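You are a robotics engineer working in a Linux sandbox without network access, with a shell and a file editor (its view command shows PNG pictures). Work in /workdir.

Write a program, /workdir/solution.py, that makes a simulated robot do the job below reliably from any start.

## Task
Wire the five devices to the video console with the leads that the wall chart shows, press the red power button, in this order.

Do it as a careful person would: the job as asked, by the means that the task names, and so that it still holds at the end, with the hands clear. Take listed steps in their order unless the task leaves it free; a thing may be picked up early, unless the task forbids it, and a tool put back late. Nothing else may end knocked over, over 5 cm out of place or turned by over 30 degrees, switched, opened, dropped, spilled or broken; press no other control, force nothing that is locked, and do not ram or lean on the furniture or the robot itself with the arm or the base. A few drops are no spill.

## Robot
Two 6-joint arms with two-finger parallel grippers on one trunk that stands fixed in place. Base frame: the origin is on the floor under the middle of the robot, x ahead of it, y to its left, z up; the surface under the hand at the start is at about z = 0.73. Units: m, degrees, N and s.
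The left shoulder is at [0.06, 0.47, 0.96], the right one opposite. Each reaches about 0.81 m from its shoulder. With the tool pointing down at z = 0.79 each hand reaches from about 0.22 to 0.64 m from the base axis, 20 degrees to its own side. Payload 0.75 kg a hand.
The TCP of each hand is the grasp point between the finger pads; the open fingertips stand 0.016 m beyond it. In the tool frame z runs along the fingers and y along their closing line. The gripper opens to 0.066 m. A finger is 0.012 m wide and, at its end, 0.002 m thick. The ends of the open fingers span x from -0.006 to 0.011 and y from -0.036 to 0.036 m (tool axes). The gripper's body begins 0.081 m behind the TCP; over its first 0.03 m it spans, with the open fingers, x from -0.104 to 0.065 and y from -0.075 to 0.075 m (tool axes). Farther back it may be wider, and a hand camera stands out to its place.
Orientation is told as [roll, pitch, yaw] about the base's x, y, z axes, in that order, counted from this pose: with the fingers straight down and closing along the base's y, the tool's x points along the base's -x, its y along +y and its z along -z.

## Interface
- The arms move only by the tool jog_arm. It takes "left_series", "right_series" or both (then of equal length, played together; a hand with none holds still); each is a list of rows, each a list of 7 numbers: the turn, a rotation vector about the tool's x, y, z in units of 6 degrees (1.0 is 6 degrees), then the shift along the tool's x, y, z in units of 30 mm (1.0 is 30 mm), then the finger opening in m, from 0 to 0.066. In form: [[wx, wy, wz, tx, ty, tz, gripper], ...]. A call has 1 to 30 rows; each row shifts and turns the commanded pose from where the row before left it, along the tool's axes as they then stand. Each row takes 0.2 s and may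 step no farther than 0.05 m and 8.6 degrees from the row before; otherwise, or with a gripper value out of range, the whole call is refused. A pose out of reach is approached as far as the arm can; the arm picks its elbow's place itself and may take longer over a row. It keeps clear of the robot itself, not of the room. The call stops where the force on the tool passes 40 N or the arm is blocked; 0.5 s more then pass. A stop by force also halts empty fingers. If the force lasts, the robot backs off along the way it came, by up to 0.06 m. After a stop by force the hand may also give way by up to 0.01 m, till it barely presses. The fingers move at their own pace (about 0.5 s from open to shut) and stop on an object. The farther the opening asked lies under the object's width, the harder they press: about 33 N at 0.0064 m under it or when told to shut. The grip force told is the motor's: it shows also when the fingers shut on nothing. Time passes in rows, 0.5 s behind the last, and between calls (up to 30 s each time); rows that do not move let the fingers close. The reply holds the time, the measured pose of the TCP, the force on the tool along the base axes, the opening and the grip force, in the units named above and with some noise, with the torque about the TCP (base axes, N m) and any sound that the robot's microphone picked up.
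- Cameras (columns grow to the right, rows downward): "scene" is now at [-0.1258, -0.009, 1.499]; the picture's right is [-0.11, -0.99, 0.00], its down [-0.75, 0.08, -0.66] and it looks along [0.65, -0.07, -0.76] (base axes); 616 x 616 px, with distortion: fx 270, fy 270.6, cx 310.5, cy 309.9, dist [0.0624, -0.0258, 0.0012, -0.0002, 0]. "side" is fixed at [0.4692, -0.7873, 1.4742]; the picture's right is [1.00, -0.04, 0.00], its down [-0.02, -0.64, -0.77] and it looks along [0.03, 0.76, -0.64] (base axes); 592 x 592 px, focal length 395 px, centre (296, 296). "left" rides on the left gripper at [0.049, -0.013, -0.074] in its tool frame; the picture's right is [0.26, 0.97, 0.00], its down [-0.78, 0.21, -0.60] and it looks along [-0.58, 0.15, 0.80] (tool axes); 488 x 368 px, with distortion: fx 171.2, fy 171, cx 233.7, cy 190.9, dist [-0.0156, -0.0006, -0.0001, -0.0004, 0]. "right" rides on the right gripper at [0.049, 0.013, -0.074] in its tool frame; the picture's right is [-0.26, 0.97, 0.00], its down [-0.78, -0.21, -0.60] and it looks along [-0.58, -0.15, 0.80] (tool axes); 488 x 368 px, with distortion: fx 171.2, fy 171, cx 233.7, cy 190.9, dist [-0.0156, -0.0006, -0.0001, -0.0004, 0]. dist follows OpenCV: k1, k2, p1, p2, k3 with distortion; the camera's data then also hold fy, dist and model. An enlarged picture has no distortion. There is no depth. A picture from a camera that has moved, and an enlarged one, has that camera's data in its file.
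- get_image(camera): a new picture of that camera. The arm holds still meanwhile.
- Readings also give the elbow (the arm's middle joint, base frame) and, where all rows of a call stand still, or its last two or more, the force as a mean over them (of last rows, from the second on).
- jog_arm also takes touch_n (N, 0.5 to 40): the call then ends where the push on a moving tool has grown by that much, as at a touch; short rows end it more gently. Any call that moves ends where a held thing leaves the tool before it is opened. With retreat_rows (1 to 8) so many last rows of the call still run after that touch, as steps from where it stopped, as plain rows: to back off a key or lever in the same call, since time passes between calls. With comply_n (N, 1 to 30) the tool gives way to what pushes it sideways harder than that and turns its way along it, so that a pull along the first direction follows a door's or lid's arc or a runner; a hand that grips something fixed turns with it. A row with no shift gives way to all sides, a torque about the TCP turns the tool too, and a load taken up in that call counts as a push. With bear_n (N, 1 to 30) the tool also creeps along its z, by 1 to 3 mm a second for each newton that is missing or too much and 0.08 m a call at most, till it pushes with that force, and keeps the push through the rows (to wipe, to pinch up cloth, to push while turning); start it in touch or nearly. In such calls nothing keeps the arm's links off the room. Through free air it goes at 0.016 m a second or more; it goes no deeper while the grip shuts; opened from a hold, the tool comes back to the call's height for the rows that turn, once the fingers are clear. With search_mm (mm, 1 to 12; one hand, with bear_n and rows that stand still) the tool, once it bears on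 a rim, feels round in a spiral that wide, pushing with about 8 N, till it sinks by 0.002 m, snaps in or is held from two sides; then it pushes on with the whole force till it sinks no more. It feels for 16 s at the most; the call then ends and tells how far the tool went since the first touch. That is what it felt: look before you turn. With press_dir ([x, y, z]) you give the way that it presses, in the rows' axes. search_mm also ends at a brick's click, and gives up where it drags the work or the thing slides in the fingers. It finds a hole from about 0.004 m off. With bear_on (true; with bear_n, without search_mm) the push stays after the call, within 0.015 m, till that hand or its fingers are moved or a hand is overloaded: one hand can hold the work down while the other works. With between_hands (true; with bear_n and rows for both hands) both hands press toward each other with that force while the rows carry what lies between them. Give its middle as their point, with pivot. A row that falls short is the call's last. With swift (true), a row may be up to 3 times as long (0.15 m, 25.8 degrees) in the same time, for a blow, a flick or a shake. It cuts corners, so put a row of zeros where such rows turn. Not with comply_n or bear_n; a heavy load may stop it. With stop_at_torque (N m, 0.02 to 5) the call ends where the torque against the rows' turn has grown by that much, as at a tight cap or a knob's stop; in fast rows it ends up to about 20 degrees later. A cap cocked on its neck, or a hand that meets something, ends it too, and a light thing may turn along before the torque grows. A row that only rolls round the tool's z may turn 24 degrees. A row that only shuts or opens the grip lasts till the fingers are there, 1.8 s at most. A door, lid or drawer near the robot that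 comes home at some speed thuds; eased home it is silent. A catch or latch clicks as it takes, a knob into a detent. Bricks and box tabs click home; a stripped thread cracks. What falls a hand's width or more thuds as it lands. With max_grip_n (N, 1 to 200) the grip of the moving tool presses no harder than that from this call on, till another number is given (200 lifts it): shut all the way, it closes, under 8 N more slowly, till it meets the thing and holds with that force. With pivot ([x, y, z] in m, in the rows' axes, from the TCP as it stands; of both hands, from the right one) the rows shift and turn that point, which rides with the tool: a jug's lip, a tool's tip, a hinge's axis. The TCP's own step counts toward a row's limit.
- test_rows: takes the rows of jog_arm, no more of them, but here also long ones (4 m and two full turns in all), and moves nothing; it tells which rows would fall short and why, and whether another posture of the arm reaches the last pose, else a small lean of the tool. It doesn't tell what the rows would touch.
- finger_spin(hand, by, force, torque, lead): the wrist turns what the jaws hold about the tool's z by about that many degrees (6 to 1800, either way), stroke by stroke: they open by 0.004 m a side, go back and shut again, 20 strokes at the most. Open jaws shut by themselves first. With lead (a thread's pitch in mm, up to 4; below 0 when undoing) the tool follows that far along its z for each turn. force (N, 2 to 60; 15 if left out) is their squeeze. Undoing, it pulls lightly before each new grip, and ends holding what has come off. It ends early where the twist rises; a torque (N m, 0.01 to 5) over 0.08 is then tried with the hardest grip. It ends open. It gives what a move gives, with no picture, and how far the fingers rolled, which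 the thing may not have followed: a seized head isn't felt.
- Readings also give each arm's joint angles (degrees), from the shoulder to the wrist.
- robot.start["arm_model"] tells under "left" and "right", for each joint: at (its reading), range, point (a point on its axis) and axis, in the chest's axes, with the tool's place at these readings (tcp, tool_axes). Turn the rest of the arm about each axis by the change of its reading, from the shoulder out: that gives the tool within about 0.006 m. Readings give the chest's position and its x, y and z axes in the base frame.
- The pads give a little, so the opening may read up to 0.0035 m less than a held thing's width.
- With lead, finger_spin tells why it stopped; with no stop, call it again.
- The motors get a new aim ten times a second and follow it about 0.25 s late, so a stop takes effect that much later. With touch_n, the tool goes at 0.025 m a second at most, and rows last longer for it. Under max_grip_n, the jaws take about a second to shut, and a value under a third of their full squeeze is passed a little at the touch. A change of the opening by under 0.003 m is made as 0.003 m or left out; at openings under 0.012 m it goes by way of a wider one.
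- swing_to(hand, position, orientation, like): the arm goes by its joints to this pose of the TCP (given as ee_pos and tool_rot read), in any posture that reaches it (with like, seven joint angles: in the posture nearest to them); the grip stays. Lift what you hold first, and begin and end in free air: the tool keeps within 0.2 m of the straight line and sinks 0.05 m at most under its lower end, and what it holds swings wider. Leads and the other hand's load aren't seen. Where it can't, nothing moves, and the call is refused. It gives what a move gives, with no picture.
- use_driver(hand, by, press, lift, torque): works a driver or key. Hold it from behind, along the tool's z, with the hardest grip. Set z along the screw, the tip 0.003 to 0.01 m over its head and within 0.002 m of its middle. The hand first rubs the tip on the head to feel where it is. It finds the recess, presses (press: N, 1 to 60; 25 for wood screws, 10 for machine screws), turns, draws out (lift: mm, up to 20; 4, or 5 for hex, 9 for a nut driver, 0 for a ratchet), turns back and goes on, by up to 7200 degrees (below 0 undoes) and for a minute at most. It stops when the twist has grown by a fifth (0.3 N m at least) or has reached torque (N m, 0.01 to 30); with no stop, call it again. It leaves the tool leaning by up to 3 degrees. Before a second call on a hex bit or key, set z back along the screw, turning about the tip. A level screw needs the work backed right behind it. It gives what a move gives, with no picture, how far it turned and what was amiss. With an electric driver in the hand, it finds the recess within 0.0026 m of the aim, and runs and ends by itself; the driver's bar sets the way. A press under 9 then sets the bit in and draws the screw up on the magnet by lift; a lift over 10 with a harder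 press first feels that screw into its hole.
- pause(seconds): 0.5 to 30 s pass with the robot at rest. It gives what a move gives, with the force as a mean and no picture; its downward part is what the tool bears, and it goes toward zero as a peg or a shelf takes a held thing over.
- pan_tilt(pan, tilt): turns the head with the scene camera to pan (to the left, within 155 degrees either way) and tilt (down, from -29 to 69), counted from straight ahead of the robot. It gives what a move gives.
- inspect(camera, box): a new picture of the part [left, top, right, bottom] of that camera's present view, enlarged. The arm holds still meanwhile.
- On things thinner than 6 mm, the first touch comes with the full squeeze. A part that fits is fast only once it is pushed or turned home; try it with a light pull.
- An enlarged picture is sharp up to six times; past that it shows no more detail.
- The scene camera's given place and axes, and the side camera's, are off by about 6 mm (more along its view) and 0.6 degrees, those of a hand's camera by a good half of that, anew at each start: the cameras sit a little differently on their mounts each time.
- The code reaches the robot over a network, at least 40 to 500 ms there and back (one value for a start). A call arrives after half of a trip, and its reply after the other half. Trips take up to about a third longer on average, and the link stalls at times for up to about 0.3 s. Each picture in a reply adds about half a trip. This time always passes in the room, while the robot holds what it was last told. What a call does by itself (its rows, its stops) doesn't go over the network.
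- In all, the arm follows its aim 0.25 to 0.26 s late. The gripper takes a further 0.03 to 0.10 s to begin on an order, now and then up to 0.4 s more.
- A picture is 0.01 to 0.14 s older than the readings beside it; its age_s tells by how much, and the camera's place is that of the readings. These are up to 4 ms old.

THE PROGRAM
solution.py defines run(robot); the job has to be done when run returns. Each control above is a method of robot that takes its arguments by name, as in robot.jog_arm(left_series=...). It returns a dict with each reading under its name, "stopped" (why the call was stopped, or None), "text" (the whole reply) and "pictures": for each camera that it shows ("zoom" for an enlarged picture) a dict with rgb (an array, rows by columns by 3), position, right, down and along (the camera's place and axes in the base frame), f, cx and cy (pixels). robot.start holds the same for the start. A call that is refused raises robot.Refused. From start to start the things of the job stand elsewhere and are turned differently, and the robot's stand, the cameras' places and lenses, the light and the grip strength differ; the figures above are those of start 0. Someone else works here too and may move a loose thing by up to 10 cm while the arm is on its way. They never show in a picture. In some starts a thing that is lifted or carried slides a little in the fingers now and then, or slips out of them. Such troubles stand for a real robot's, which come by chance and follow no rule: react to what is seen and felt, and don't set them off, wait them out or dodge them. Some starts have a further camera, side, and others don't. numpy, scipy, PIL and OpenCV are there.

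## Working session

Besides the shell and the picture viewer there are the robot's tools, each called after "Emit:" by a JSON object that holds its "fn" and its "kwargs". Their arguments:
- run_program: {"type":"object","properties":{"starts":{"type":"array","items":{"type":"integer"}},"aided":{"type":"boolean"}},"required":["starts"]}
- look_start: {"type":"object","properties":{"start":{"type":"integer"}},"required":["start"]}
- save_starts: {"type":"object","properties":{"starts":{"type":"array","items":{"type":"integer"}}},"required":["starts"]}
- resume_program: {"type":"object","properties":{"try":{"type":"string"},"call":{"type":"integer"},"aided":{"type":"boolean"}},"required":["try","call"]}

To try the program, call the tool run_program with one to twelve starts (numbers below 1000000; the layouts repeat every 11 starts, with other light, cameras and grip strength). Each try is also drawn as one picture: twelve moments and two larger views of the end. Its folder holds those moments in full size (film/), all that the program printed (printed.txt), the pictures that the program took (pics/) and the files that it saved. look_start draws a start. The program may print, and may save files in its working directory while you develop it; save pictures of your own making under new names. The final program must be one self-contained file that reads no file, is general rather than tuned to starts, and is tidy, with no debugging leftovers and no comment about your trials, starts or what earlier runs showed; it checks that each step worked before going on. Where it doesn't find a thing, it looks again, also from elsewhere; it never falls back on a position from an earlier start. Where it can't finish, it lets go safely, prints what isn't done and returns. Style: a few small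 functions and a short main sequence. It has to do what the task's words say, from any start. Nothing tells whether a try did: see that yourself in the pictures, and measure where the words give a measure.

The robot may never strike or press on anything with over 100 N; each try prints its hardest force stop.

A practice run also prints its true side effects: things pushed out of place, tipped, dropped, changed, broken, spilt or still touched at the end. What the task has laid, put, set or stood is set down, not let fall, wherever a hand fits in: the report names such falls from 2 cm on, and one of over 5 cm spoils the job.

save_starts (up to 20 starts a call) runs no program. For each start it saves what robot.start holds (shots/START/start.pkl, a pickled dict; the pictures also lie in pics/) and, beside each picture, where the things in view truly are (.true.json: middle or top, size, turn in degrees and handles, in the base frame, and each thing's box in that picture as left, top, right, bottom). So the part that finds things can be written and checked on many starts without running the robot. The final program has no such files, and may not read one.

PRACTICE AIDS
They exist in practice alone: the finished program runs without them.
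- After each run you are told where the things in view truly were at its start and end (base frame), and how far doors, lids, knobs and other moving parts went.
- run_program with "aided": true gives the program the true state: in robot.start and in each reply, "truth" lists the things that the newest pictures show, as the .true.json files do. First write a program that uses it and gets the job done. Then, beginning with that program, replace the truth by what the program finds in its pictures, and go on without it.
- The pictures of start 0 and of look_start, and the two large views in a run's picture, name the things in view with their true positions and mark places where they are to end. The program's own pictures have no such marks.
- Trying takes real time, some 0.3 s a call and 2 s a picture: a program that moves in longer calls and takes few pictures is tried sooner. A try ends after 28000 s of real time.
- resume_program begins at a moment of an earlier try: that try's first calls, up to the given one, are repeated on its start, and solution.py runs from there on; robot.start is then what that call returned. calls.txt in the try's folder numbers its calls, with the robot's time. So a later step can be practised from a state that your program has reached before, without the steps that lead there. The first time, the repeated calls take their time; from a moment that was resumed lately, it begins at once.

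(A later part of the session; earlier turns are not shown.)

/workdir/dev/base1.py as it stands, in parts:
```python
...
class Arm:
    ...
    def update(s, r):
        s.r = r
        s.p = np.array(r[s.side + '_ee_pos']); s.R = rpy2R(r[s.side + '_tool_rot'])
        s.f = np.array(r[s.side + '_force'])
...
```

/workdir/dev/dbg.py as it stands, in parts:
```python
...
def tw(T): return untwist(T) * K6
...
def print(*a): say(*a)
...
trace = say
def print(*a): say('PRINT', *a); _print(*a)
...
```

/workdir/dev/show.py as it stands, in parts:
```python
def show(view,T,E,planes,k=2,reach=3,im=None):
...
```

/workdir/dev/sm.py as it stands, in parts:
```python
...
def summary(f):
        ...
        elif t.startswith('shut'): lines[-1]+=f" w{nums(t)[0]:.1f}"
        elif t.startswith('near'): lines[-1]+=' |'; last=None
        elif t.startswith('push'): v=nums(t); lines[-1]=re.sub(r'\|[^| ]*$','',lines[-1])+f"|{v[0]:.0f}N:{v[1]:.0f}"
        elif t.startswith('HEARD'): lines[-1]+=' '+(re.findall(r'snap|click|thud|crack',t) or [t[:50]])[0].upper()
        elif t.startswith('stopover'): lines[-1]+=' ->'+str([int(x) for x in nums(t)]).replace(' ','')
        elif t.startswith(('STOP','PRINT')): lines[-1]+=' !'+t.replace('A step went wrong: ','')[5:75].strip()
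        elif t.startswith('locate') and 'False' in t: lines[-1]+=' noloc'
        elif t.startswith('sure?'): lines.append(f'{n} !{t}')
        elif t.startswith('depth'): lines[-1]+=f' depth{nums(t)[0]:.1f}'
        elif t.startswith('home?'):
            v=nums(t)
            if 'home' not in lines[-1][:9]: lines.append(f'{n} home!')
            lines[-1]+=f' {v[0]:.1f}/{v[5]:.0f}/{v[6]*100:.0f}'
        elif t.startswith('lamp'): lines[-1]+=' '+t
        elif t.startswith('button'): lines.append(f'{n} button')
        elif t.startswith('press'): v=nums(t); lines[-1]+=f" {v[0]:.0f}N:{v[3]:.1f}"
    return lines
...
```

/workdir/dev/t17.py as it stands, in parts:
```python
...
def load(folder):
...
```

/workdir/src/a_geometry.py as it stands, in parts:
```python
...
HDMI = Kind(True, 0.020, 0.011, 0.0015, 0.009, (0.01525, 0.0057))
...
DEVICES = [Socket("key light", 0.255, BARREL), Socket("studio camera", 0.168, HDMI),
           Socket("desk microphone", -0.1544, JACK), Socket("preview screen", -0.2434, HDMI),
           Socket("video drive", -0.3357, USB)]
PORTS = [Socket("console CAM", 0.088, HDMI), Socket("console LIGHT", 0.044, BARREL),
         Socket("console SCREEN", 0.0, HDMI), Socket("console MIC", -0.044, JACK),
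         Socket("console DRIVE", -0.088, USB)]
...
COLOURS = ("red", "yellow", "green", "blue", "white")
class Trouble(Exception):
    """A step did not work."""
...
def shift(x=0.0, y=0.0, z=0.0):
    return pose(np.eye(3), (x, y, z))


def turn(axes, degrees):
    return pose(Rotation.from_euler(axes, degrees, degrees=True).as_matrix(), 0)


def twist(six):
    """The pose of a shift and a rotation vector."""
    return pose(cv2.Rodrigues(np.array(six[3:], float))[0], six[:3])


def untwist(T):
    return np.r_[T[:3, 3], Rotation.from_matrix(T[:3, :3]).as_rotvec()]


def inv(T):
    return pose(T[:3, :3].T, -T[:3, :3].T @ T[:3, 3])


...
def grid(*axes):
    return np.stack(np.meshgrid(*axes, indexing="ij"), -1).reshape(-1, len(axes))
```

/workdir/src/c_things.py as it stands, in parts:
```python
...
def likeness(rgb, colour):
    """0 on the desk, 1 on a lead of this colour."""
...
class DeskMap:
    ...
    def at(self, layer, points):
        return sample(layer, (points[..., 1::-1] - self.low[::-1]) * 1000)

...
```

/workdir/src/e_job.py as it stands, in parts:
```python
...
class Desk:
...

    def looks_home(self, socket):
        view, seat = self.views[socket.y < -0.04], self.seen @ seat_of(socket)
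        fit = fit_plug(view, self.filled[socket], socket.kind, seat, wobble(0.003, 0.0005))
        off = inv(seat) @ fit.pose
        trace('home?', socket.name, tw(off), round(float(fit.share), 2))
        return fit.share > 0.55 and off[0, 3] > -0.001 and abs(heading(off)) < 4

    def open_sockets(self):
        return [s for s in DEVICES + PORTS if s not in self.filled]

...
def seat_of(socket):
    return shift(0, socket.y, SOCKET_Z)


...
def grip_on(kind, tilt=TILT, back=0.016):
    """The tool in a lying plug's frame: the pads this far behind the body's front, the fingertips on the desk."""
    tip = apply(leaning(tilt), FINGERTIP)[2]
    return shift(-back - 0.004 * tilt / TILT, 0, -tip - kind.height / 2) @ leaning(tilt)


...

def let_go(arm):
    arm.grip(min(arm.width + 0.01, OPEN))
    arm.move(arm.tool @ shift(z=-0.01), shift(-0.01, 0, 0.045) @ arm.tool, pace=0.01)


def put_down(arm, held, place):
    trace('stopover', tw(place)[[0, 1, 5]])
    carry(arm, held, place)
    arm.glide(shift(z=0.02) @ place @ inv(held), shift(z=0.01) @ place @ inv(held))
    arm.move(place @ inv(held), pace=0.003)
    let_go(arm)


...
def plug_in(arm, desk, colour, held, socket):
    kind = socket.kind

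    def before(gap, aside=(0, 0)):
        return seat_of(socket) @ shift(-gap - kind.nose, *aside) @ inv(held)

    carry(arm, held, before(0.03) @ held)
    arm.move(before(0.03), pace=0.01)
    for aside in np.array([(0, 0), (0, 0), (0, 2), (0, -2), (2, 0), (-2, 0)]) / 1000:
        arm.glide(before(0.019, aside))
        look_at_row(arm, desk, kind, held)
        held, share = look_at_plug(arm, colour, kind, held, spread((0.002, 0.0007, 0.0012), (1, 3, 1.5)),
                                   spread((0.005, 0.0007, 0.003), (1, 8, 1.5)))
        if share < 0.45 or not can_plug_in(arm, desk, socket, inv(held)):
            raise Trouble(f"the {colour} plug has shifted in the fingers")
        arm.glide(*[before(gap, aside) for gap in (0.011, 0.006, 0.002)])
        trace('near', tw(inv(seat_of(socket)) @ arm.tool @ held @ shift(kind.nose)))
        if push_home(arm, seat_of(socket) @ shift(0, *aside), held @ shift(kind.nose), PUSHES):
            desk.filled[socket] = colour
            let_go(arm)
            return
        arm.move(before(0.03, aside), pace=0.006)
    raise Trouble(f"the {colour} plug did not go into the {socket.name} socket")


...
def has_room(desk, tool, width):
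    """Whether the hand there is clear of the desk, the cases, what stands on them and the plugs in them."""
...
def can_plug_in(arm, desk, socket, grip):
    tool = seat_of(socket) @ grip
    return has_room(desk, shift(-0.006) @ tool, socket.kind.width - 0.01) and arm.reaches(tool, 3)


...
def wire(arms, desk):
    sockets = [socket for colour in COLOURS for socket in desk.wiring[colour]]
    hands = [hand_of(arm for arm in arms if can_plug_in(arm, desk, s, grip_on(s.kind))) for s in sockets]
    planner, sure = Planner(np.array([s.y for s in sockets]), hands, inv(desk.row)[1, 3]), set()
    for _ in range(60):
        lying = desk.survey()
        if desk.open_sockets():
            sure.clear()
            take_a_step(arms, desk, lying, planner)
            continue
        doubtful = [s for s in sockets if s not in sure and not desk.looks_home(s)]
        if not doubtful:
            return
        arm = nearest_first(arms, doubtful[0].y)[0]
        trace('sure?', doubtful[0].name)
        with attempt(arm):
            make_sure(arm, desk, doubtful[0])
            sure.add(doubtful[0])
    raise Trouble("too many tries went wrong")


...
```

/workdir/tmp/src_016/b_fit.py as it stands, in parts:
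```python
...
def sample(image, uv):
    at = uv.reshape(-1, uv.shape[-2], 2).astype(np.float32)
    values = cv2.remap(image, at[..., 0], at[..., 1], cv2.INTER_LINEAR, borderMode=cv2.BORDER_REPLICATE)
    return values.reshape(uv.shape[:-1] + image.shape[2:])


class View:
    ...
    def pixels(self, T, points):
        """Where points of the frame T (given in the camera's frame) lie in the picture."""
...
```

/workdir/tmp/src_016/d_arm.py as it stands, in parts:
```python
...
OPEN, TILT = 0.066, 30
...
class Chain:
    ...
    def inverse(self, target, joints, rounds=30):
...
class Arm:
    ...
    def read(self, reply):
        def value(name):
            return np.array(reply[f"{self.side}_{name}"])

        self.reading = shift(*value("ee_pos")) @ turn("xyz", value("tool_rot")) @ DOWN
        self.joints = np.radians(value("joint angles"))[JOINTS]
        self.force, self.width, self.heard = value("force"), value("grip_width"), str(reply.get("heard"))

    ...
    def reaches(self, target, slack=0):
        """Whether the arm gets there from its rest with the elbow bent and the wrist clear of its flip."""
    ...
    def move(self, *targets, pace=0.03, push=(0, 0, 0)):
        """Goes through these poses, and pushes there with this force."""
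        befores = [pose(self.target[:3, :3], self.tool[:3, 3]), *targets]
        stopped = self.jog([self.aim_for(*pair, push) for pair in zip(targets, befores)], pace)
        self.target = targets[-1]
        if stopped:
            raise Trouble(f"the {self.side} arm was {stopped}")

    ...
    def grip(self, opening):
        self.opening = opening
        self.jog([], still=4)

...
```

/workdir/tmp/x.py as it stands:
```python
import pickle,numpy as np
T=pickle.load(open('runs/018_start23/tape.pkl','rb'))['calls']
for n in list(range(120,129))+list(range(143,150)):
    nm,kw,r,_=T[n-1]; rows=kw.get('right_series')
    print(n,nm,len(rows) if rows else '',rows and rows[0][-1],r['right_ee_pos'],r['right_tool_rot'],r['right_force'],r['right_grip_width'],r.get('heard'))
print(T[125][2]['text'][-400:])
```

View /workdir/tmp/a.png

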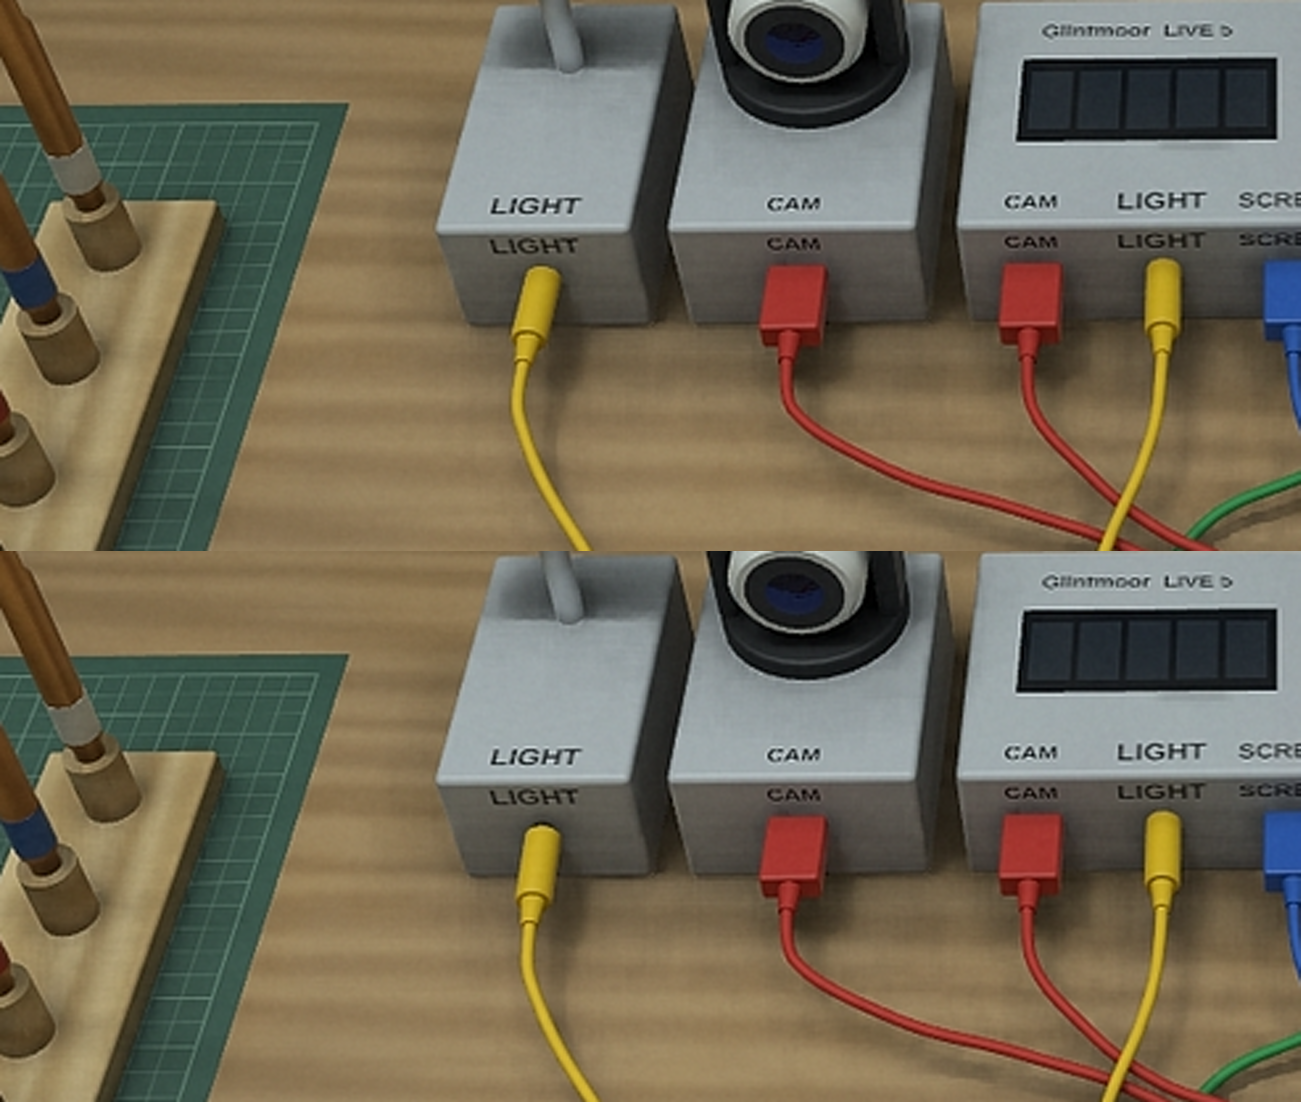

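```bash
cd /workdir; sed -i 's/^    print(n,nm/    if rows: print(n,nm/' tmp/x.py; python3 tmp/x.py; cat > tmp/y.py <<'EOF'
import sys; sys.path.insert(0,'dev'); from t17 import *
G,arms,desk=load('018_start23'); globals().update({k:v for k,v in G.items() if k not in('print','at','load')}); exec(open('dev/show.py').read(),G)
s=DEVICES[0]; ims=[]
for n in G['maps']:
    at(G,desk,n); v=desk.views[0]; seat=desk.seen@seat_of(s); desk.looks_home(s); f=G['FITS'][-1]
    xs=np.arange(-.034,.008,.002); prof=sample(likeness(v.rgb,'yellow'),v.pixels(seat,grid(xs,[0],[.006])))
    print(n,tw(inv(seat)@f[4].pose),round(f[4].share,2),np.round(prof.ravel()*9).astype(int))
    u=v.pixels(seat,np.array([[-.015,0,0]]))[0].astype(int); im=G['show'](f[1],f[4].pose,f[3],f[2],5); ims.append(im[(u[1]-35)*5:(u[1]+35)*5,(u[0]-22)*5:(u[0]+22)*5])
cv2.imwrite('tmp/a.png',np.hstack(ims))
EOF
python3 tmp/y.py; cat src/b_fit.py | sed -n 1,110p
```

```text
120 jog_arm 7 0.0 [0.4881, -0.0098, 0.764] [-2.0, -29.2, -2.3] [-2.4, -3.9, 0.7] 0.0189 None
123 jog_arm 12 0.0 [0.4442, -0.0073, 0.7524] [-2.0, -29.8, -1.7] [-0.7, -1.9, 1.9] 0.0189 None
124 jog_arm 4 0.028900000000000002 [0.4447, -0.0073, 0.7524] [-2.0, -29.9, -1.6] [-1.3, -1.7, 1.5] 0.0292 None
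125 jog_arm 9 0.028900000000000002 [0.4333, -0.0068, 0.7939] [-2.5, -29.8, -1.4] [2.0, 4.0, -1.5] 0.029 None
126 jog_arm 5 0.028900000000000002 [0.4287, -0.0043, 0.8721] [-3.3, -29.4, -1.0] [-0.2, -0.1, -1.2] 0.029 thud
127 jog_arm 12 0.028900000000000002 [0.3293, -0.4107, 1.0244] [-0.3, -29.3, -0.1] [1.6, 0.2, 0.1] 0.029 None
144 jog_arm 12 0.0 [0.4464, -0.0051, 0.752] [-1.8, -30.9, -1.1] [-1.0, -1.7, 0.8] 0.0189 None
145 jog_arm 4 0.028900000000000002 [0.4464, -0.0054, 0.7512] [-1.8, -31.0, -1.0] [0.0, -0.5, -0.2] 0.0292 None
146 jog_arm 9 0.028900000000000002 [0.4361, -0.0044, 0.7925] [-2.0, -31.4, -0.5] [1.9, 2.9, -2.1] 0.0292 None
147 jog_arm 5 0.028900000000000002 [0.4295, -0.0016, 0.871] [-2.4, -31.4, -0.2] [0.1, -0.3, -1.6] 0.0292 None
148 jog_arm 12 0.028900000000000002 [0.3292, -0.4082, 1.0263] [-0.3, -29.4, 0.1] [1.1, 0.5, 0.3] 0.029 thud
-1.13]
right_ft_torque: [0.08, -0.03, 0.0]
right_grip_width: 0.029
right_grip_force: 0.1
right_joint angles: [60.5, 46.9, 0.0, 57.6, -29.9, 66.7, 72.3]
right_elbow: [0.188, -0.2439, 1.121]
right joints allow a turn about the tool's z of: [100.0, -240.0]
chest position: [-0.0001, 0.0001, 0.9598]
chest axes: [[1.0, 0.0, 0.0], [0.0, 1.0, 0.0], [0.0, 0.0, 1.0]]
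head pan, tilt: [-0.1, 45.1]
heard: thud
28 [-0.19 -0.29 -0.03 -0.00 -0.12  2.61] 0.64 [ 9  9  9  9  9  9  9  9  9  9  9  9  9  9  8  4  0  0  0  0  0]
54 [-0.78 -0.29 -0.04 -0.00 -0.14  2.51] 0.68 [ 9  9  9  9  9  9  9  9  9  9  9  9  9  9  8  4  0  0  0  0  0]
80 [-0.93 -0.29 -0.05 -0.00 -0.16  2.48] 0.72 [ 9  9  9  9  9  9  9  9  9  9  9  9  9  9  8  5  0  0  0  0  0]
109 [-0.36 -0.30 -0.03 -0.00 -0.16  2.90] 0.68 [ 9  9  9  9  9  9  9  9  9  9  9  9  9  9  8  4  0  0  0  0  0]
130 [-0.19 -0.29 -0.02 -0.00 -0.12  2.82] 0.68 [ 9  9  9  9  9  9  9  9  9  9  9  9  9  9  7  4  0  0  0  0  0]
151 [-0.28 -0.29 -0.02 -0.00 -0.14  2.85] 0.68 [ 9  9  9  9  9  9  9  9  9  9  9  9  9  9  8  4  0  0  0  0  0]
180 [-0.26 -0.30 -0.02 -0.00 -0.13  2.80] 0.68 [ 9  9  9  9  9  9  9  9  9  9  9  9  9  9  8  4  0  0  0  0  0]
207 [-0.22 -0.29 -0.02 -0.00 -0.13  2.83] 0.68 [ 9  9  9  9  9  9  9  9  9  9  9  9  9  9  8  4  0  0  0  0  0]
# ---------------------------------------------------------------- fitting models to pictures

def sample(image, uv):
    at = uv.reshape(-1, uv.shape[-2], 2).astype(np.float32)
    values = cv2.remap(image, at[..., 0], at[..., 1], cv2.INTER_LINEAR, borderMode=cv2.BORDER_REPLICATE)
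    return values.reshape(uv.shape[:-1] + image.shape[2:])


class View:
    """A picture with its lens and the camera pose that came with it."""

    def __init__(self, picture, gains=1.0):
        self.rgb = (picture["rgb"] * np.asarray(gains)).astype(np.float32)
        self.size = np.array(self.rgb.shape[1::-1])
        self.focal = np.array([picture["f"], picture.get("fy", picture["f"])])
        self.centre = np.array([picture["cx"], picture["cy"]]) - 0.5
        self.dist = picture.get("dist", np.zeros(5))
        axes = np.array([picture["right"], picture["down"], picture["along"]]).T
        self.pose = pose(Rotation.from_matrix(axes).as_matrix(), picture["position"])
        self.hidden = np.zeros(self.rgb.shape[:2], np.uint8)

    def pixels(self, T, points):
        """Where points of the frame T (given in the camera's frame) lie in the picture."""
        p = apply(T, points)
        x, y = np.moveaxis(p[..., :2] / np.maximum(p[..., 2:], 1e-3), -1, 0)
        k1, k2, p1, p2, k3 = self.dist
        r = np.minimum(x * x + y * y, 4)
        bent = [x * k + 2 * p1 * x * y + p2 * (r + 2 * x * x), y * k + p1 * (r + 2 * y * y) + 2 * p2 * x * y]
        return np.stack(bent, -1) * self.focal + self.centre

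    def shows(self, uv):
        return (uv > 3).all(-1) & (uv < self.size - 4).all(-1) & (sample(self.hidden, uv) == 0)

    def hide(self, T, points, margin=0.0004):
        """Marks what lies behind the hull of these points as not to be used."""
        points = (points[:, None] + margin * np.r_[np.eye(3), -np.eye(3)]).reshape(-1, 3)
        uv = np.clip(self.pixels(T, points), -8000, 8000)
        cv2.fillConvexPoly(self.hidden, cv2.convexHull(uv.round().astype(np.int32)), 1)

    def tones(self):
        """Two planes that rise by about 1 at a clear edge: lightness, and the brown of the desk."""
        light = self.rgb.mean(2) + 20
        return np.dstack([4 * np.log(light), 4.8 * (self.rgb[..., 0] - self.rgb[..., 2]) / light])


def edge_line(start, end, rising, plane, step):
    """Edge samples: point, tangent, the way in which the plane's value rises, the plane's number."""
    start, end = np.array(start, float), np.array(end, float)
    n = max(2, int(np.linalg.norm(end - start) / step))
    points = start + np.outer((np.arange(n) + 0.5) / n, end - start)
    return np.c_[points, np.tile(np.r_[unit(end - start), rising, plane], (n, 1))]


def project_edges(view, T, edges):
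    uv = view.pixels(T, edges[:, :3])
    along, rising = (view.pixels(T, edges[:, :3] + 1e-4 * edges[:, k:k + 3]) - uv for k in (3, 6))
    along = unit(along)
    across = np.c_[-along[:, 1], along[:, 0]]
    return uv, along, across * np.sign((across * rising).sum(1))[:, None]


def find_edges(view, T, edges, planes, reach):
    """Seeks each edge across its line. Gives its pixel, its normal, its weight and whether it is in view.

    A single plane only picks the edge; the picture's own colours then place it.
    """
    uv, along, across = project_edges(view, T, edges)
    rows, steps = np.arange(len(edges)), np.arange(-reach - 3, reach + 3.1, 0.5)
    path = uv[:, None] + steps[:, None] * across[:, None]
    band = [path + k * along[:, None] for k in (-1, 0, 1)]
    level = sum(sample(planes, b) for b in band) / 3
    if planes.ndim == 2:
        shade = sum(sample(view.rgb, b) for b in band)
    else:
        level = level[rows, :, edges[:, 9].astype(int)]
        shade = level[..., None]
    clear, steps = view.shows(path), steps[3:-3]
    rise = (level[:, 6:] - level[:, :-6]) * (clear[:, 6:] & clear[:, :-6])
    best = (rise * (1 - 0.4 * (steps / reach) ** 2)).argmax(1)
    change = shade[:, 5:-1] - shade[:, 1:-5]
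    change = (change * unit(change[rows, best])[:, None]).sum(2) * (abs(steps - steps[best, None]) <= 3)
    peak = np.clip(change - 0.5 * change.max(1, keepdims=True), 1e-9, None)
    seen = clear[:, len(steps) // 2] & clear[:, len(steps) // 2 + 6]
    weight = np.clip(3 * rise[rows, best] - 0.6, 0, 1) * seen * (abs(steps[best]) < reach)
    return uv + (peak @ steps / peak.sum(1))[:, None] * across, across, weight, seen


def contrast(view, T, edges, plane, width):
    """How well these edges lie on rises of the plane."""
    uv, _, across = project_edges(view, T, edges)
    return np.clip(sample(plane, uv + width * across) - sample(plane, uv - width * across), -1, 1) @ view.shows(uv)


Fit = namedtuple("Fit", "pose covariance share")


def fit_edges(view, planes, edges_at, prior, covariance, reaches, start=None):
    """Moves a model onto its edges in the picture; share tells how many of them were met."""
    T, stiffness = prior if start is None else start, np.linalg.inv(covariance)
    for reach in reaches:
        edges = edges_at(T)
        target, across, weight, seen = find_edges(view, T, edges, planes, reach)
        points, scale = edges[:, :3], max(reach / 4, 0.6)
        for _ in range(3):
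            uv = view.pixels(T, points)
            miss = ((target - uv) * across).sum(1)
            slope = np.array([((view.pixels(T @ twist(d), points) - uv) * across).sum(1)
                              for d in np.eye(6) * 1e-6]) * 1e6
            pull = slope * 0.25 * weight / (scale + miss ** 2 / scale) ** 2
```

View /workdir/tmp/a.png

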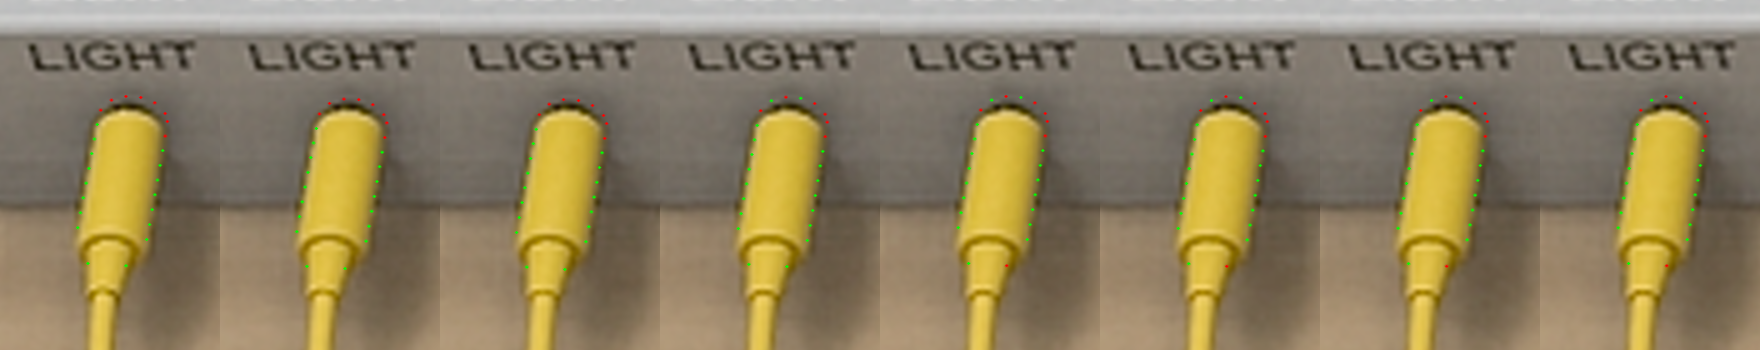

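```bash
cd /workdir; cat > tmp/y.py <<'EOF'
import sys,glob; sys.path.insert(0,'dev'); from t17 import *
import numpy as np
def depth(G,desk,s):
    v=desk.views[s.y<-.04]; seat=desk.seen@G['seat_of'](s); xs=np.arange(-.012,.006,.0005)+.00025
    p=G['sample'](G['likeness'](v.rgb,desk.filled[s]),v.pixels(seat,G['grid'](xs,[-.002,0,.002],[s.kind.height/2]).reshape(-1,3,3))).mean(1)
    return (p/p[:8].mean()).clip(0,1).sum()*.5-12,p[:8].mean()
for run,every in (('017_start23',1),('018_start23',0),('016_start26',1)):
    G,arms,desk=load(run); print(run)
    for n in G['maps'][-9:] if every else G['maps'][-2:]:
        at(G,desk,n); print(n,' '.join(f"{desk.filled[s][0]}{depth(G,desk,s)[0]:5.1f}" if s in desk.filled else '      ' for s in G['DEVICES']+G['PORTS']))
EOF
python3 tmp/y.py; cat > tmp/z.py <<'EOF'
import sys; sys.path.insert(0,'dev'); from t17 import *
G,arms,desk=load('018_start23'); globals().update({k:v for k,v in G.items() if k not in('print','at','load')})
at(G,desk,109); s=PORTS[2]; print(inv(desk.row)[1,3])
for arm in arms:
  for tilt in (38,34,30,26,22,18):
    tool=seat_of(s)@grip_on(HDMI,tilt); t=arm.row@inv(twist(arm.errors[12:]))@tool@inv(twist(arm.errors[6:12])); j=arm.rest
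    way=untwist(inv(arm.home)@t)
    for part in (.3,.6,.8,.9,1): j=arm.chain.inverse(arm.home@twist(way*part),j,6)
    print(arm.side,tilt,has_room(desk,shift(-.006)@tool,.01),arm.reaches(tool,3),np.degrees(j-arm.errors[:6]).round(1))
print(arm.chain.limits)
EOF
python3 tmp/z.py
```

```text
017_start23
28        r -0.0 g  1.5 b  1.5 w -0.4 r  0.1                      w -0.3
43        r -0.0 g  1.5 b  1.5 w -0.4 r  0.1                      w -0.3
62        r -0.1 g  1.4 b  1.4 w -0.4 r  0.1                      w -0.3
91        r -0.1 g  1.5 b  1.4 w -0.4 r  0.1               g  1.5 w -0.3
120 y -0.8 r -0.1 g  1.5 b  1.6 w -0.4 r  0.1               g  1.5 w -0.3
139 y -0.8 r -0.1 g  1.4 b  1.5 w -0.4 r  0.0               g  1.1 w -0.3
168 y -0.8 r -0.1 g  1.4 b  1.5 w -0.4 r  0.1 y  0.0        g  1.2 w -0.3
199 y -0.8 r -0.1 g  1.4 b  1.4 w -0.4 r  0.1 y  0.1 b  1.5 g  1.3 w -0.3
018_start23
180 y -4.5 r -0.1 g  1.4 b  1.3 w -0.3 r  0.0 y -0.7 b  1.5 g  0.0 w -0.3
207 y -4.5 r -0.1 g  1.4 b  1.3 w -0.4 r  0.1 y -0.6 b  1.5 g  1.3 w -0.3
016_start26
641        r -0.3        b  0.9        r -0.4        b  0.7 g  1.3 w -0.8
682        r -0.3 g  1.2 b  0.9        r -0.3        b  0.7 g  1.3 w -0.8
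701        r -0.2 g  1.1 b  0.9        r -0.3        b  0.7 g  1.2 w -0.8
730 y -0.1 r -0.2 g  1.2 b  0.9        r -0.3        b  0.7 g  1.3 w -0.8
759 y -0.1 r -0.3 g  1.2 b  0.9 w -0.9 r -0.4        b  0.7 g  1.2 w -0.8
778 y -0.1 r -0.3 g  1.1 b  0.9 w -0.9 r -0.4        b  0.4 g  1.1 w -0.8
797 y -0.1 r -0.3 g  1.0 b  0.8 w -0.9 r -0.3        b  0.2 g  1.2 w -0.8
826 y -0.2 r -0.3 g  1.0 b  0.9 w -0.9 r -0.4 y -0.1 b  0.2 g  1.2 w -0.8
835 y -0.2 r -0.3 g  1.0 b  0.9 w -0.9 r -0.4 y -0.1 b  0.3 g  1.2 w -0.8
-0.0053061797517750045
left 38 True True [ 55.00  59.70  55.80 -41.10  48.40  84.60]
left 34 True True [ 54.00  60.50  52.50 -34.60  50.70  78.40]
left 30 True True [ 53.00  61.60  48.70 -28.50  53.80  72.70]
left 26 True True [ 51.90  63.30  44.00 -23.00  57.70  67.60]
left 22 True True [ 50.90  65.60  38.20 -18.00  62.50  63.20]
left 18 False True [ 49.90  69.10  30.30 -13.60  68.70  59.30]
right 38 True True [ 55.10  63.90  47.80 -39.50  54.00  77.70]
right 34 True True [ 54.10  65.00  43.80 -33.30  56.80  71.80]
right 30 True True [ 53.10  66.70  38.80 -27.50  60.60  66.40]
right 26 True True [ 52.10  69.40  32.20 -22.20  65.60  61.40]
right 22 True False [ 51.10  74.30  21.10 -17.40  73.10  56.60]
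right 18 False False [ 50.10  77.70  13.40 -13.30  79.20  53.40]
[[-175.00  175.00]
 [-104.00   70.00]
 [   2.00  178.00]
 [-175.00  175.00]
 [-105.00  126.00]
 [-175.00  175.00]]
```

```bash
cd /workdir; python3 - <<'EOF'
def sub(f,a,b):
    s=open(f).read(); assert s.count(a)==1,(f,a,s.count(a)); open(f,'w').write(s.replace(a,b))
def between(f,a,b,new):
    s=open(f).read(); i=s.index(a); j=s.index(b,i); open(f,'w').write(s[:i]+new+s[j:])
J='src/e_job.py'
between(J,'    def looks_home','    def open_sockets','''    def depth(self, socket):
        """Where the colour of a plug's body ends, counted from the front of the case."""
        view, top = self.views[socket.y < -0.04], grid(np.linspace(-0.012, 0.006, 37), (-0.002, 0, 0.002), [socket.kind.height / 2])
        uv = view.pixels(self.seen @ seat_of(socket), top.reshape(-1, 3, 3))
        profile = sample(likeness(view.rgb, self.filled[socket]), uv).mean(1)
        return 0.018 * np.clip(profile / max(profile[:8].mean(), 0.5), 0, 1).mean() - 0.012

    def doubtful_sockets(self):
        """Those whose plug seems to stand out, as such or against its lead's other plug."""
        trace('depths', ' '.join(f'{c[0]}{self.depth(s) * 1000:.1f}' for c in COLOURS for s in self.wiring[c]))
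        return [socket for pair in self.wiring.values() for socket, other in (pair, pair[::-1])
                if self.depth(socket) < max(self.depth(other) - 0.0006, -0.0012)]

''')
sub(J,'[s for s in sockets if s not in sure and not desk.looks_home(s)]','[s for s in desk.doubtful_sockets() if s not in sure]')
between(J,'def let_go','def put_down','''def let_go(arm):
    """Draws the fingers out, and opens them wider as they rise, lest a twisted plug stick between them."""
    arm.grip(min(arm.width + 0.01, OPEN))
    arm.move(arm.tool @ shift(z=-0.016), pace=0.01)
    arm.opening = min(arm.opening + 0.025, OPEN)
    arm.move(shift(-0.008, 0, 0.03) @ arm.tool, pace=0.01)


''')
sub(J,'''        if share < 0.45 or not can_plug_in(arm, desk, socket, inv(held)):
            raise Trouble(f"the {colour} plug has shifted in the fingers")
''','''        pitched = [held @ shift(kind.nose) @ turn("y", angle) @ shift(-kind.nose) for angle in (0, 2, -2, 4, -4)]
        held = next((plug for plug in pitched if can_plug_in(arm, desk, socket, inv(plug))), None)
        if share < 0.45 or held is None:
            raise Trouble(f"the {colour} plug has shifted in the fingers")
''')
sub('dev/sm.py',"        elif t.startswith('depth')","        elif t.startswith('depths'): lines.append(f'{n} !{t}')\n        elif t.startswith('depth')")
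EOF
grep -n "wobble" src/*.py; python3 dev/build.py; cp -r src tmp/src_019
```

```text
src/e_job.py:76:def wobble(along, across):
src/e_job.py:247:                                    wobble(0.002, 0.0015), wobble(0.007, 0.002))
```

Emit:
{"fn": "run_program", "kwargs": {"starts": [34,37,18,11]}}

```text
start 34: the program ran to its end; ended at 464 s after 153 calls; force stops 0; side effects: none; picture: runs/019_start34/film.png
truly, at the start (base frame, m): yellow lead middle [0.323, -0.09, 0.732]; yellow plug middle [0.422, -0.006, 0.736], turned -66.0 degrees; yellow plug middle [0.452, -0.072, 0.736], turned -66.0 degrees; red lead middle [0.301, 0.128, 0.734]; red plug middle [0.385, 0.228, 0.736], turned -56.0 degrees; red plug middle [0.425, 0.167, 0.736], turned -56.0 degrees; green lead middle [0.335, 0.144, 0.733]; green plug middle [0.466, 0.112, 0.736], turned -120.0 degrees; green plug middle [0.426, 0.05, 0.736], turned -115.0 degrees; blue lead middle [0.311, -0.323, 0.732]; blue plug middle [0.435, -0.29, 0.735], turned -83.0 degrees; blue plug middle [0.436, -0.362, 0.735], turned -95.0 degrees; white lead middle [0.316, -0.229, 0.732]; white plug middle [0.421, -0.153, 0.735], turned -68.0 degrees; white plug middle [0.447, -0.22, 0.735], turned -70.0 degrees; red power button middle [0.591, -0.063, 0.789], slid to -0.0 (shut 0.0, open 0.003)
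truly, at the end (base frame, m): yellow lead middle [0.304, -0.041, 0.732]; yellow plug middle [0.407, 0.016, 0.736], turned -76.0 degrees; yellow plug middle [0.437, -0.02, 0.736], turned -75.0 degrees; red lead middle [0.301, 0.128, 0.734]; red plug middle [0.385, 0.228, 0.736], turned -56.0 degrees; red plug middle [0.425, 0.167, 0.736], turned -56.0 degrees; green lead middle [0.335, 0.144, 0.733]; green plug middle [0.466, 0.112, 0.736], turned -120.0 degrees; green plug middle [0.426, 0.05, 0.736], turned -115.0 degrees; blue lead middle [0.311, -0.323, 0.732]; blue plug middle [0.435, -0.29, 0.735], turned -83.0 degrees; blue plug middle [0.436, -0.362, 0.735], turned -95.0 degrees; white lead middle [0.316, -0.229, 0.732]; white plug middle [0.421, -0.153, 0.735], turned -68.0 degrees; white plug middle [0.447, -0.22, 0.735], turned -70.0 degrees; red power button middle [0.591, -0.063, 0.789], slid to -0.0 (shut 0.0, open 0.003)
truly, parts that move: red power button slides from 0 (shut) to 3 (open) mm: -0 at the start, -0 to -0 on the way, -0 at the end
  return _methods._mean(a, axis=axis, dtype=dtype,
  ret = um.true_divide(
  r = _umath_linalg.det(a, signature=signature)
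 637, in locate
    fit = fit_row(view, prior, covariance, sockets, search_row(view, prior, covariance) if search else None)
  File "solution.py", line 259, in fit_row
    T = fit_edges(view, planes, lambda _: cases, prior, covariance, (9, 6, 4), start).pose
        ~~~~~~~~~^^^^^^^^^^^^^^^^^^^^^^^^^^^^^^^^^^^^^^^^^^^^^^^^^^^^^^^^^^^^^^^^^^^^
  File "solution.py", line 1368, in fit_edges
    f = _fit_edges(view, planes, edges_at, prior, covariance, reaches, start)
  File "solution.py", line 209, in fit_edges
    T = T @ twist(np.linalg.solve(total, pull @ miss - stiffness @ untwist(inv(prior) @ T)))
                                                                   ~~~~~~~^^^^^^^^^^^^^^^^
  File "solution.py", line 64, in untwist
    return np.r_[T[:3, 3], Rotation.from_matrix(T[:3, :3]).as_rotvec()]
                           ~~~~~~~~~~~~~~~~~~~~^^^^^^^^^^^
  File "scipy/spatial/transform/_rotation.pyx", line 1159, in scipy.spatial.transform._rotation.Rotation.from_matrix
    u, s, vh = gufunc(a, signature=signature)
               ~~~~~~^^^^^^^^^^^^^^^^^^^^^^^^
    raise LinAlgError("SVD did not converge")
numpy.linalg.LinAlgError: SVD did not converge

start 37: the program ran to its end; ended at 1344 s after 591 calls; force stops 0; side effects: none; picture: runs/019_start37/film.png
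truly, at the start (base frame, m): yellow lead middle [0.343, -0.051, 0.732]; yellow plug middle [0.453, 0.019, 0.736], turned -74.0 degrees; yellow plug middle [0.474, -0.05, 0.736], turned -74.0 degrees; red lead middle [0.317, 0.175, 0.735]; red plug middle [0.411, 0.269, 0.735], turned -60.0 degrees; red plug middle [0.441, 0.202, 0.736], turned -60.0 degrees; green lead middle [0.323, 0.149, 0.733]; green plug middle [0.458, 0.141, 0.736], turned -109.0 degrees; green plug middle [0.43, 0.074, 0.736], turned -105.0 degrees; blue lead middle [0.326, -0.341, 0.732]; blue plug middle [0.447, -0.293, 0.735], turned -85.0 degrees; blue plug middle [0.454, -0.365, 0.735], turned -85.0 degrees; white lead middle [0.309, -0.161, 0.732]; white plug middle [0.436, -0.132, 0.735], turned -93.0 degrees; white plug middle [0.432, -0.204, 0.735], turned -93.0 degrees; red power button middle [0.591, -0.063, 0.789], slid to -0.0 (shut 0.0, open 0.003)
truly, at the end (base frame, m): yellow lead middle [0.399, 0.149, 0.74]; yellow plug middle [0.511, 0.262, 0.759], turned -91.0 degrees; yellow plug middle [0.511, 0.051, 0.758], turned -90.0 degrees; red lead middle [0.42, 0.07, 0.746]; red plug middle [0.51, 0.175, 0.758], turned -90.0 degrees; red plug middle [0.51, 0.095, 0.758], turned -90.0 degrees; green lead middle [0.431, -0.026, 0.747]; green plug middle [0.513, -0.037, 0.758], turned -90.0 degrees; green plug middle [0.513, -0.148, 0.758], turned -91.0 degrees; blue lead middle [0.399, -0.116, 0.744]; blue plug middle [0.51, 0.007, 0.758], turned -90.0 degrees; blue plug middle [0.51, -0.237, 0.758], turned -90.0 degrees; white lead middle [0.401, -0.205, 0.741]; white plug middle [0.51, -0.081, 0.758], turned -90.0 degrees; white plug middle [0.51, -0.33, 0.758], turned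 -90.0 degrees; red power button middle [0.591, -0.063, 0.789], slid to -0.0 (shut 0.0, open 0.003)
truly, parts that move: red power button slides from 0 (shut) to 3 (open) mm: -0 at the start, -0 to 1.6 on the way, -0 at the end
The five devices are wired and the console is on.

start 18: the program ran to its end; ended at 1215 s after 529 calls; force stops 0; side effects: none; picture: runs/019_start18/film.png
truly, at the start (base frame, m): yellow lead middle [0.336, -0.038, 0.733]; yellow plug middle [0.449, 0.023, 0.736], turned -78.0 degrees; yellow plug middle [0.464, -0.047, 0.736], turned -78.0 degrees; red lead middle [0.295, 0.329, 0.732]; red plug middle [0.425, 0.326, 0.735], turned -107.0 degrees; red plug middle [0.404, 0.257, 0.735], turned -107.0 degrees; green lead middle [0.336, 0.093, 0.732]; green plug middle [0.435, 0.181, 0.736], turned -64.0 degrees; green plug middle [0.467, 0.117, 0.736], turned -64.0 degrees; blue lead middle [0.279, -0.316, 0.732]; blue plug middle [0.367, -0.22, 0.735], turned -58.0 degrees; blue plug middle [0.404, -0.281, 0.735], turned -58.0 degrees; white lead middle [0.279, -0.151, 0.732]; white plug middle [0.376, -0.063, 0.735], turned -64.0 degrees; white plug middle [0.408, -0.128, 0.735], turned -64.0 degrees; red power button middle [0.591, -0.013, 0.789], slid to -0.0 (shut 0.0, open 0.003)
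truly, at the end (base frame, m): yellow lead middle [0.394, 0.204, 0.746]; yellow plug middle [0.51, 0.312, 0.758], turned -90.0 degrees; yellow plug middle [0.511, 0.101, 0.758], turned -90.0 degrees; red lead middle [0.386, 0.185, 0.742]; red plug middle [0.51, 0.225, 0.758], turned -90.0 degrees; red plug middle [0.51, 0.145, 0.758], turned -90.0 degrees; green lead middle [0.395, -0.075, 0.742]; green plug middle [0.513, 0.013, 0.758], turned -90.0 degrees; green plug middle [0.513, -0.098, 0.758], turned -90.0 degrees; blue lead middle [0.4, -0.068, 0.744]; blue plug middle [0.51, 0.057, 0.758], turned -90.0 degrees; blue plug middle [0.511, -0.187, 0.758], turned -90.0 degrees; white lead middle [0.404, -0.138, 0.744]; white plug middle [0.51, -0.031, 0.758], turned -90.0 degrees; white plug middle [0.511, -0.28, 0.758], turned -90.0 degrees; red power button middle [0.591, -0.013, 0.789], slid to -0.0 (shut 0.0, open 0.003)
truly, parts that move: red power button slides from 0 (shut) to 3 (open) mm: -0 at the start, -0 to 2.3 on the way, -0 at the end
The five devices are wired and the console is on.

start 11: the program ran to its end; ended at 1330 s after 472 calls; force stops 0; side effects: none; picture: runs/019_start11/film.png
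truly, at the start (base frame, m): yellow lead middle [0.317, -0.094, 0.732]; yellow plug middle [0.415, -0.008, 0.736], turned -64.0 degrees; yellow plug middle [0.446, -0.073, 0.736], turned -64.0 degrees; red lead middle [0.35, 0.24, 0.732]; red plug middle [0.462, 0.307, 0.735], turned -75.0 degrees; red plug middle [0.48, 0.237, 0.735], turned -75.0 degrees; green lead middle [0.345, 0.039, 0.732]; green plug middle [0.437, 0.134, 0.736], turned -59.0 degrees; green plug middle [0.473, 0.072, 0.736], turned -59.0 degrees; blue lead middle [0.295, -0.353, 0.732]; blue plug middle [0.398, -0.273, 0.735], turned -68.0 degrees; blue plug middle [0.425, -0.34, 0.735], turned -68.0 degrees; white lead middle [0.289, -0.223, 0.732]; white plug middle [0.382, -0.132, 0.735], turned -62.0 degrees; white plug middle [0.417, -0.196, 0.735], turned -62.0 degrees; red power button middle [0.591, -0.063, 0.789], slid to -0.0 (shut 0.0, open 0.003)
truly, at the end (base frame, m): yellow lead middle [0.395, 0.158, 0.745]; yellow plug middle [0.511, 0.262, 0.758], turned -90.0 degrees; yellow plug middle [0.511, 0.051, 0.758], turned -90.0 degrees; red lead middle [0.387, 0.14, 0.742]; red plug middle [0.51, 0.175, 0.758], turned -90.0 degrees; red plug middle [0.51, 0.095, 0.758], turned -90.0 degrees; green lead middle [0.387, -0.09, 0.741]; green plug middle [0.513, -0.037, 0.758], turned -90.0 degrees; green plug middle [0.513, -0.148, 0.758], turned -90.0 degrees; blue lead middle [0.399, -0.117, 0.745]; blue plug middle [0.51, 0.007, 0.758], turned -89.0 degrees; blue plug middle [0.511, -0.237, 0.758], turned -90.0 degrees; white lead middle [0.401, -0.204, 0.743]; white plug middle [0.511, -0.081, 0.758], turned -90.0 degrees; white plug middle [0.511, -0.33, 0.758], turned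 -90.0 degrees; red power button middle [0.591, -0.063, 0.789], slid to -0.0 (shut 0.0, open 0.003)
truly, parts that move: red power button slides from 0 (shut) to 3 (open) mm: -0 at the start, -0 to 3 on the way, -0 at the end
The five devices are wired and the console is on.
```

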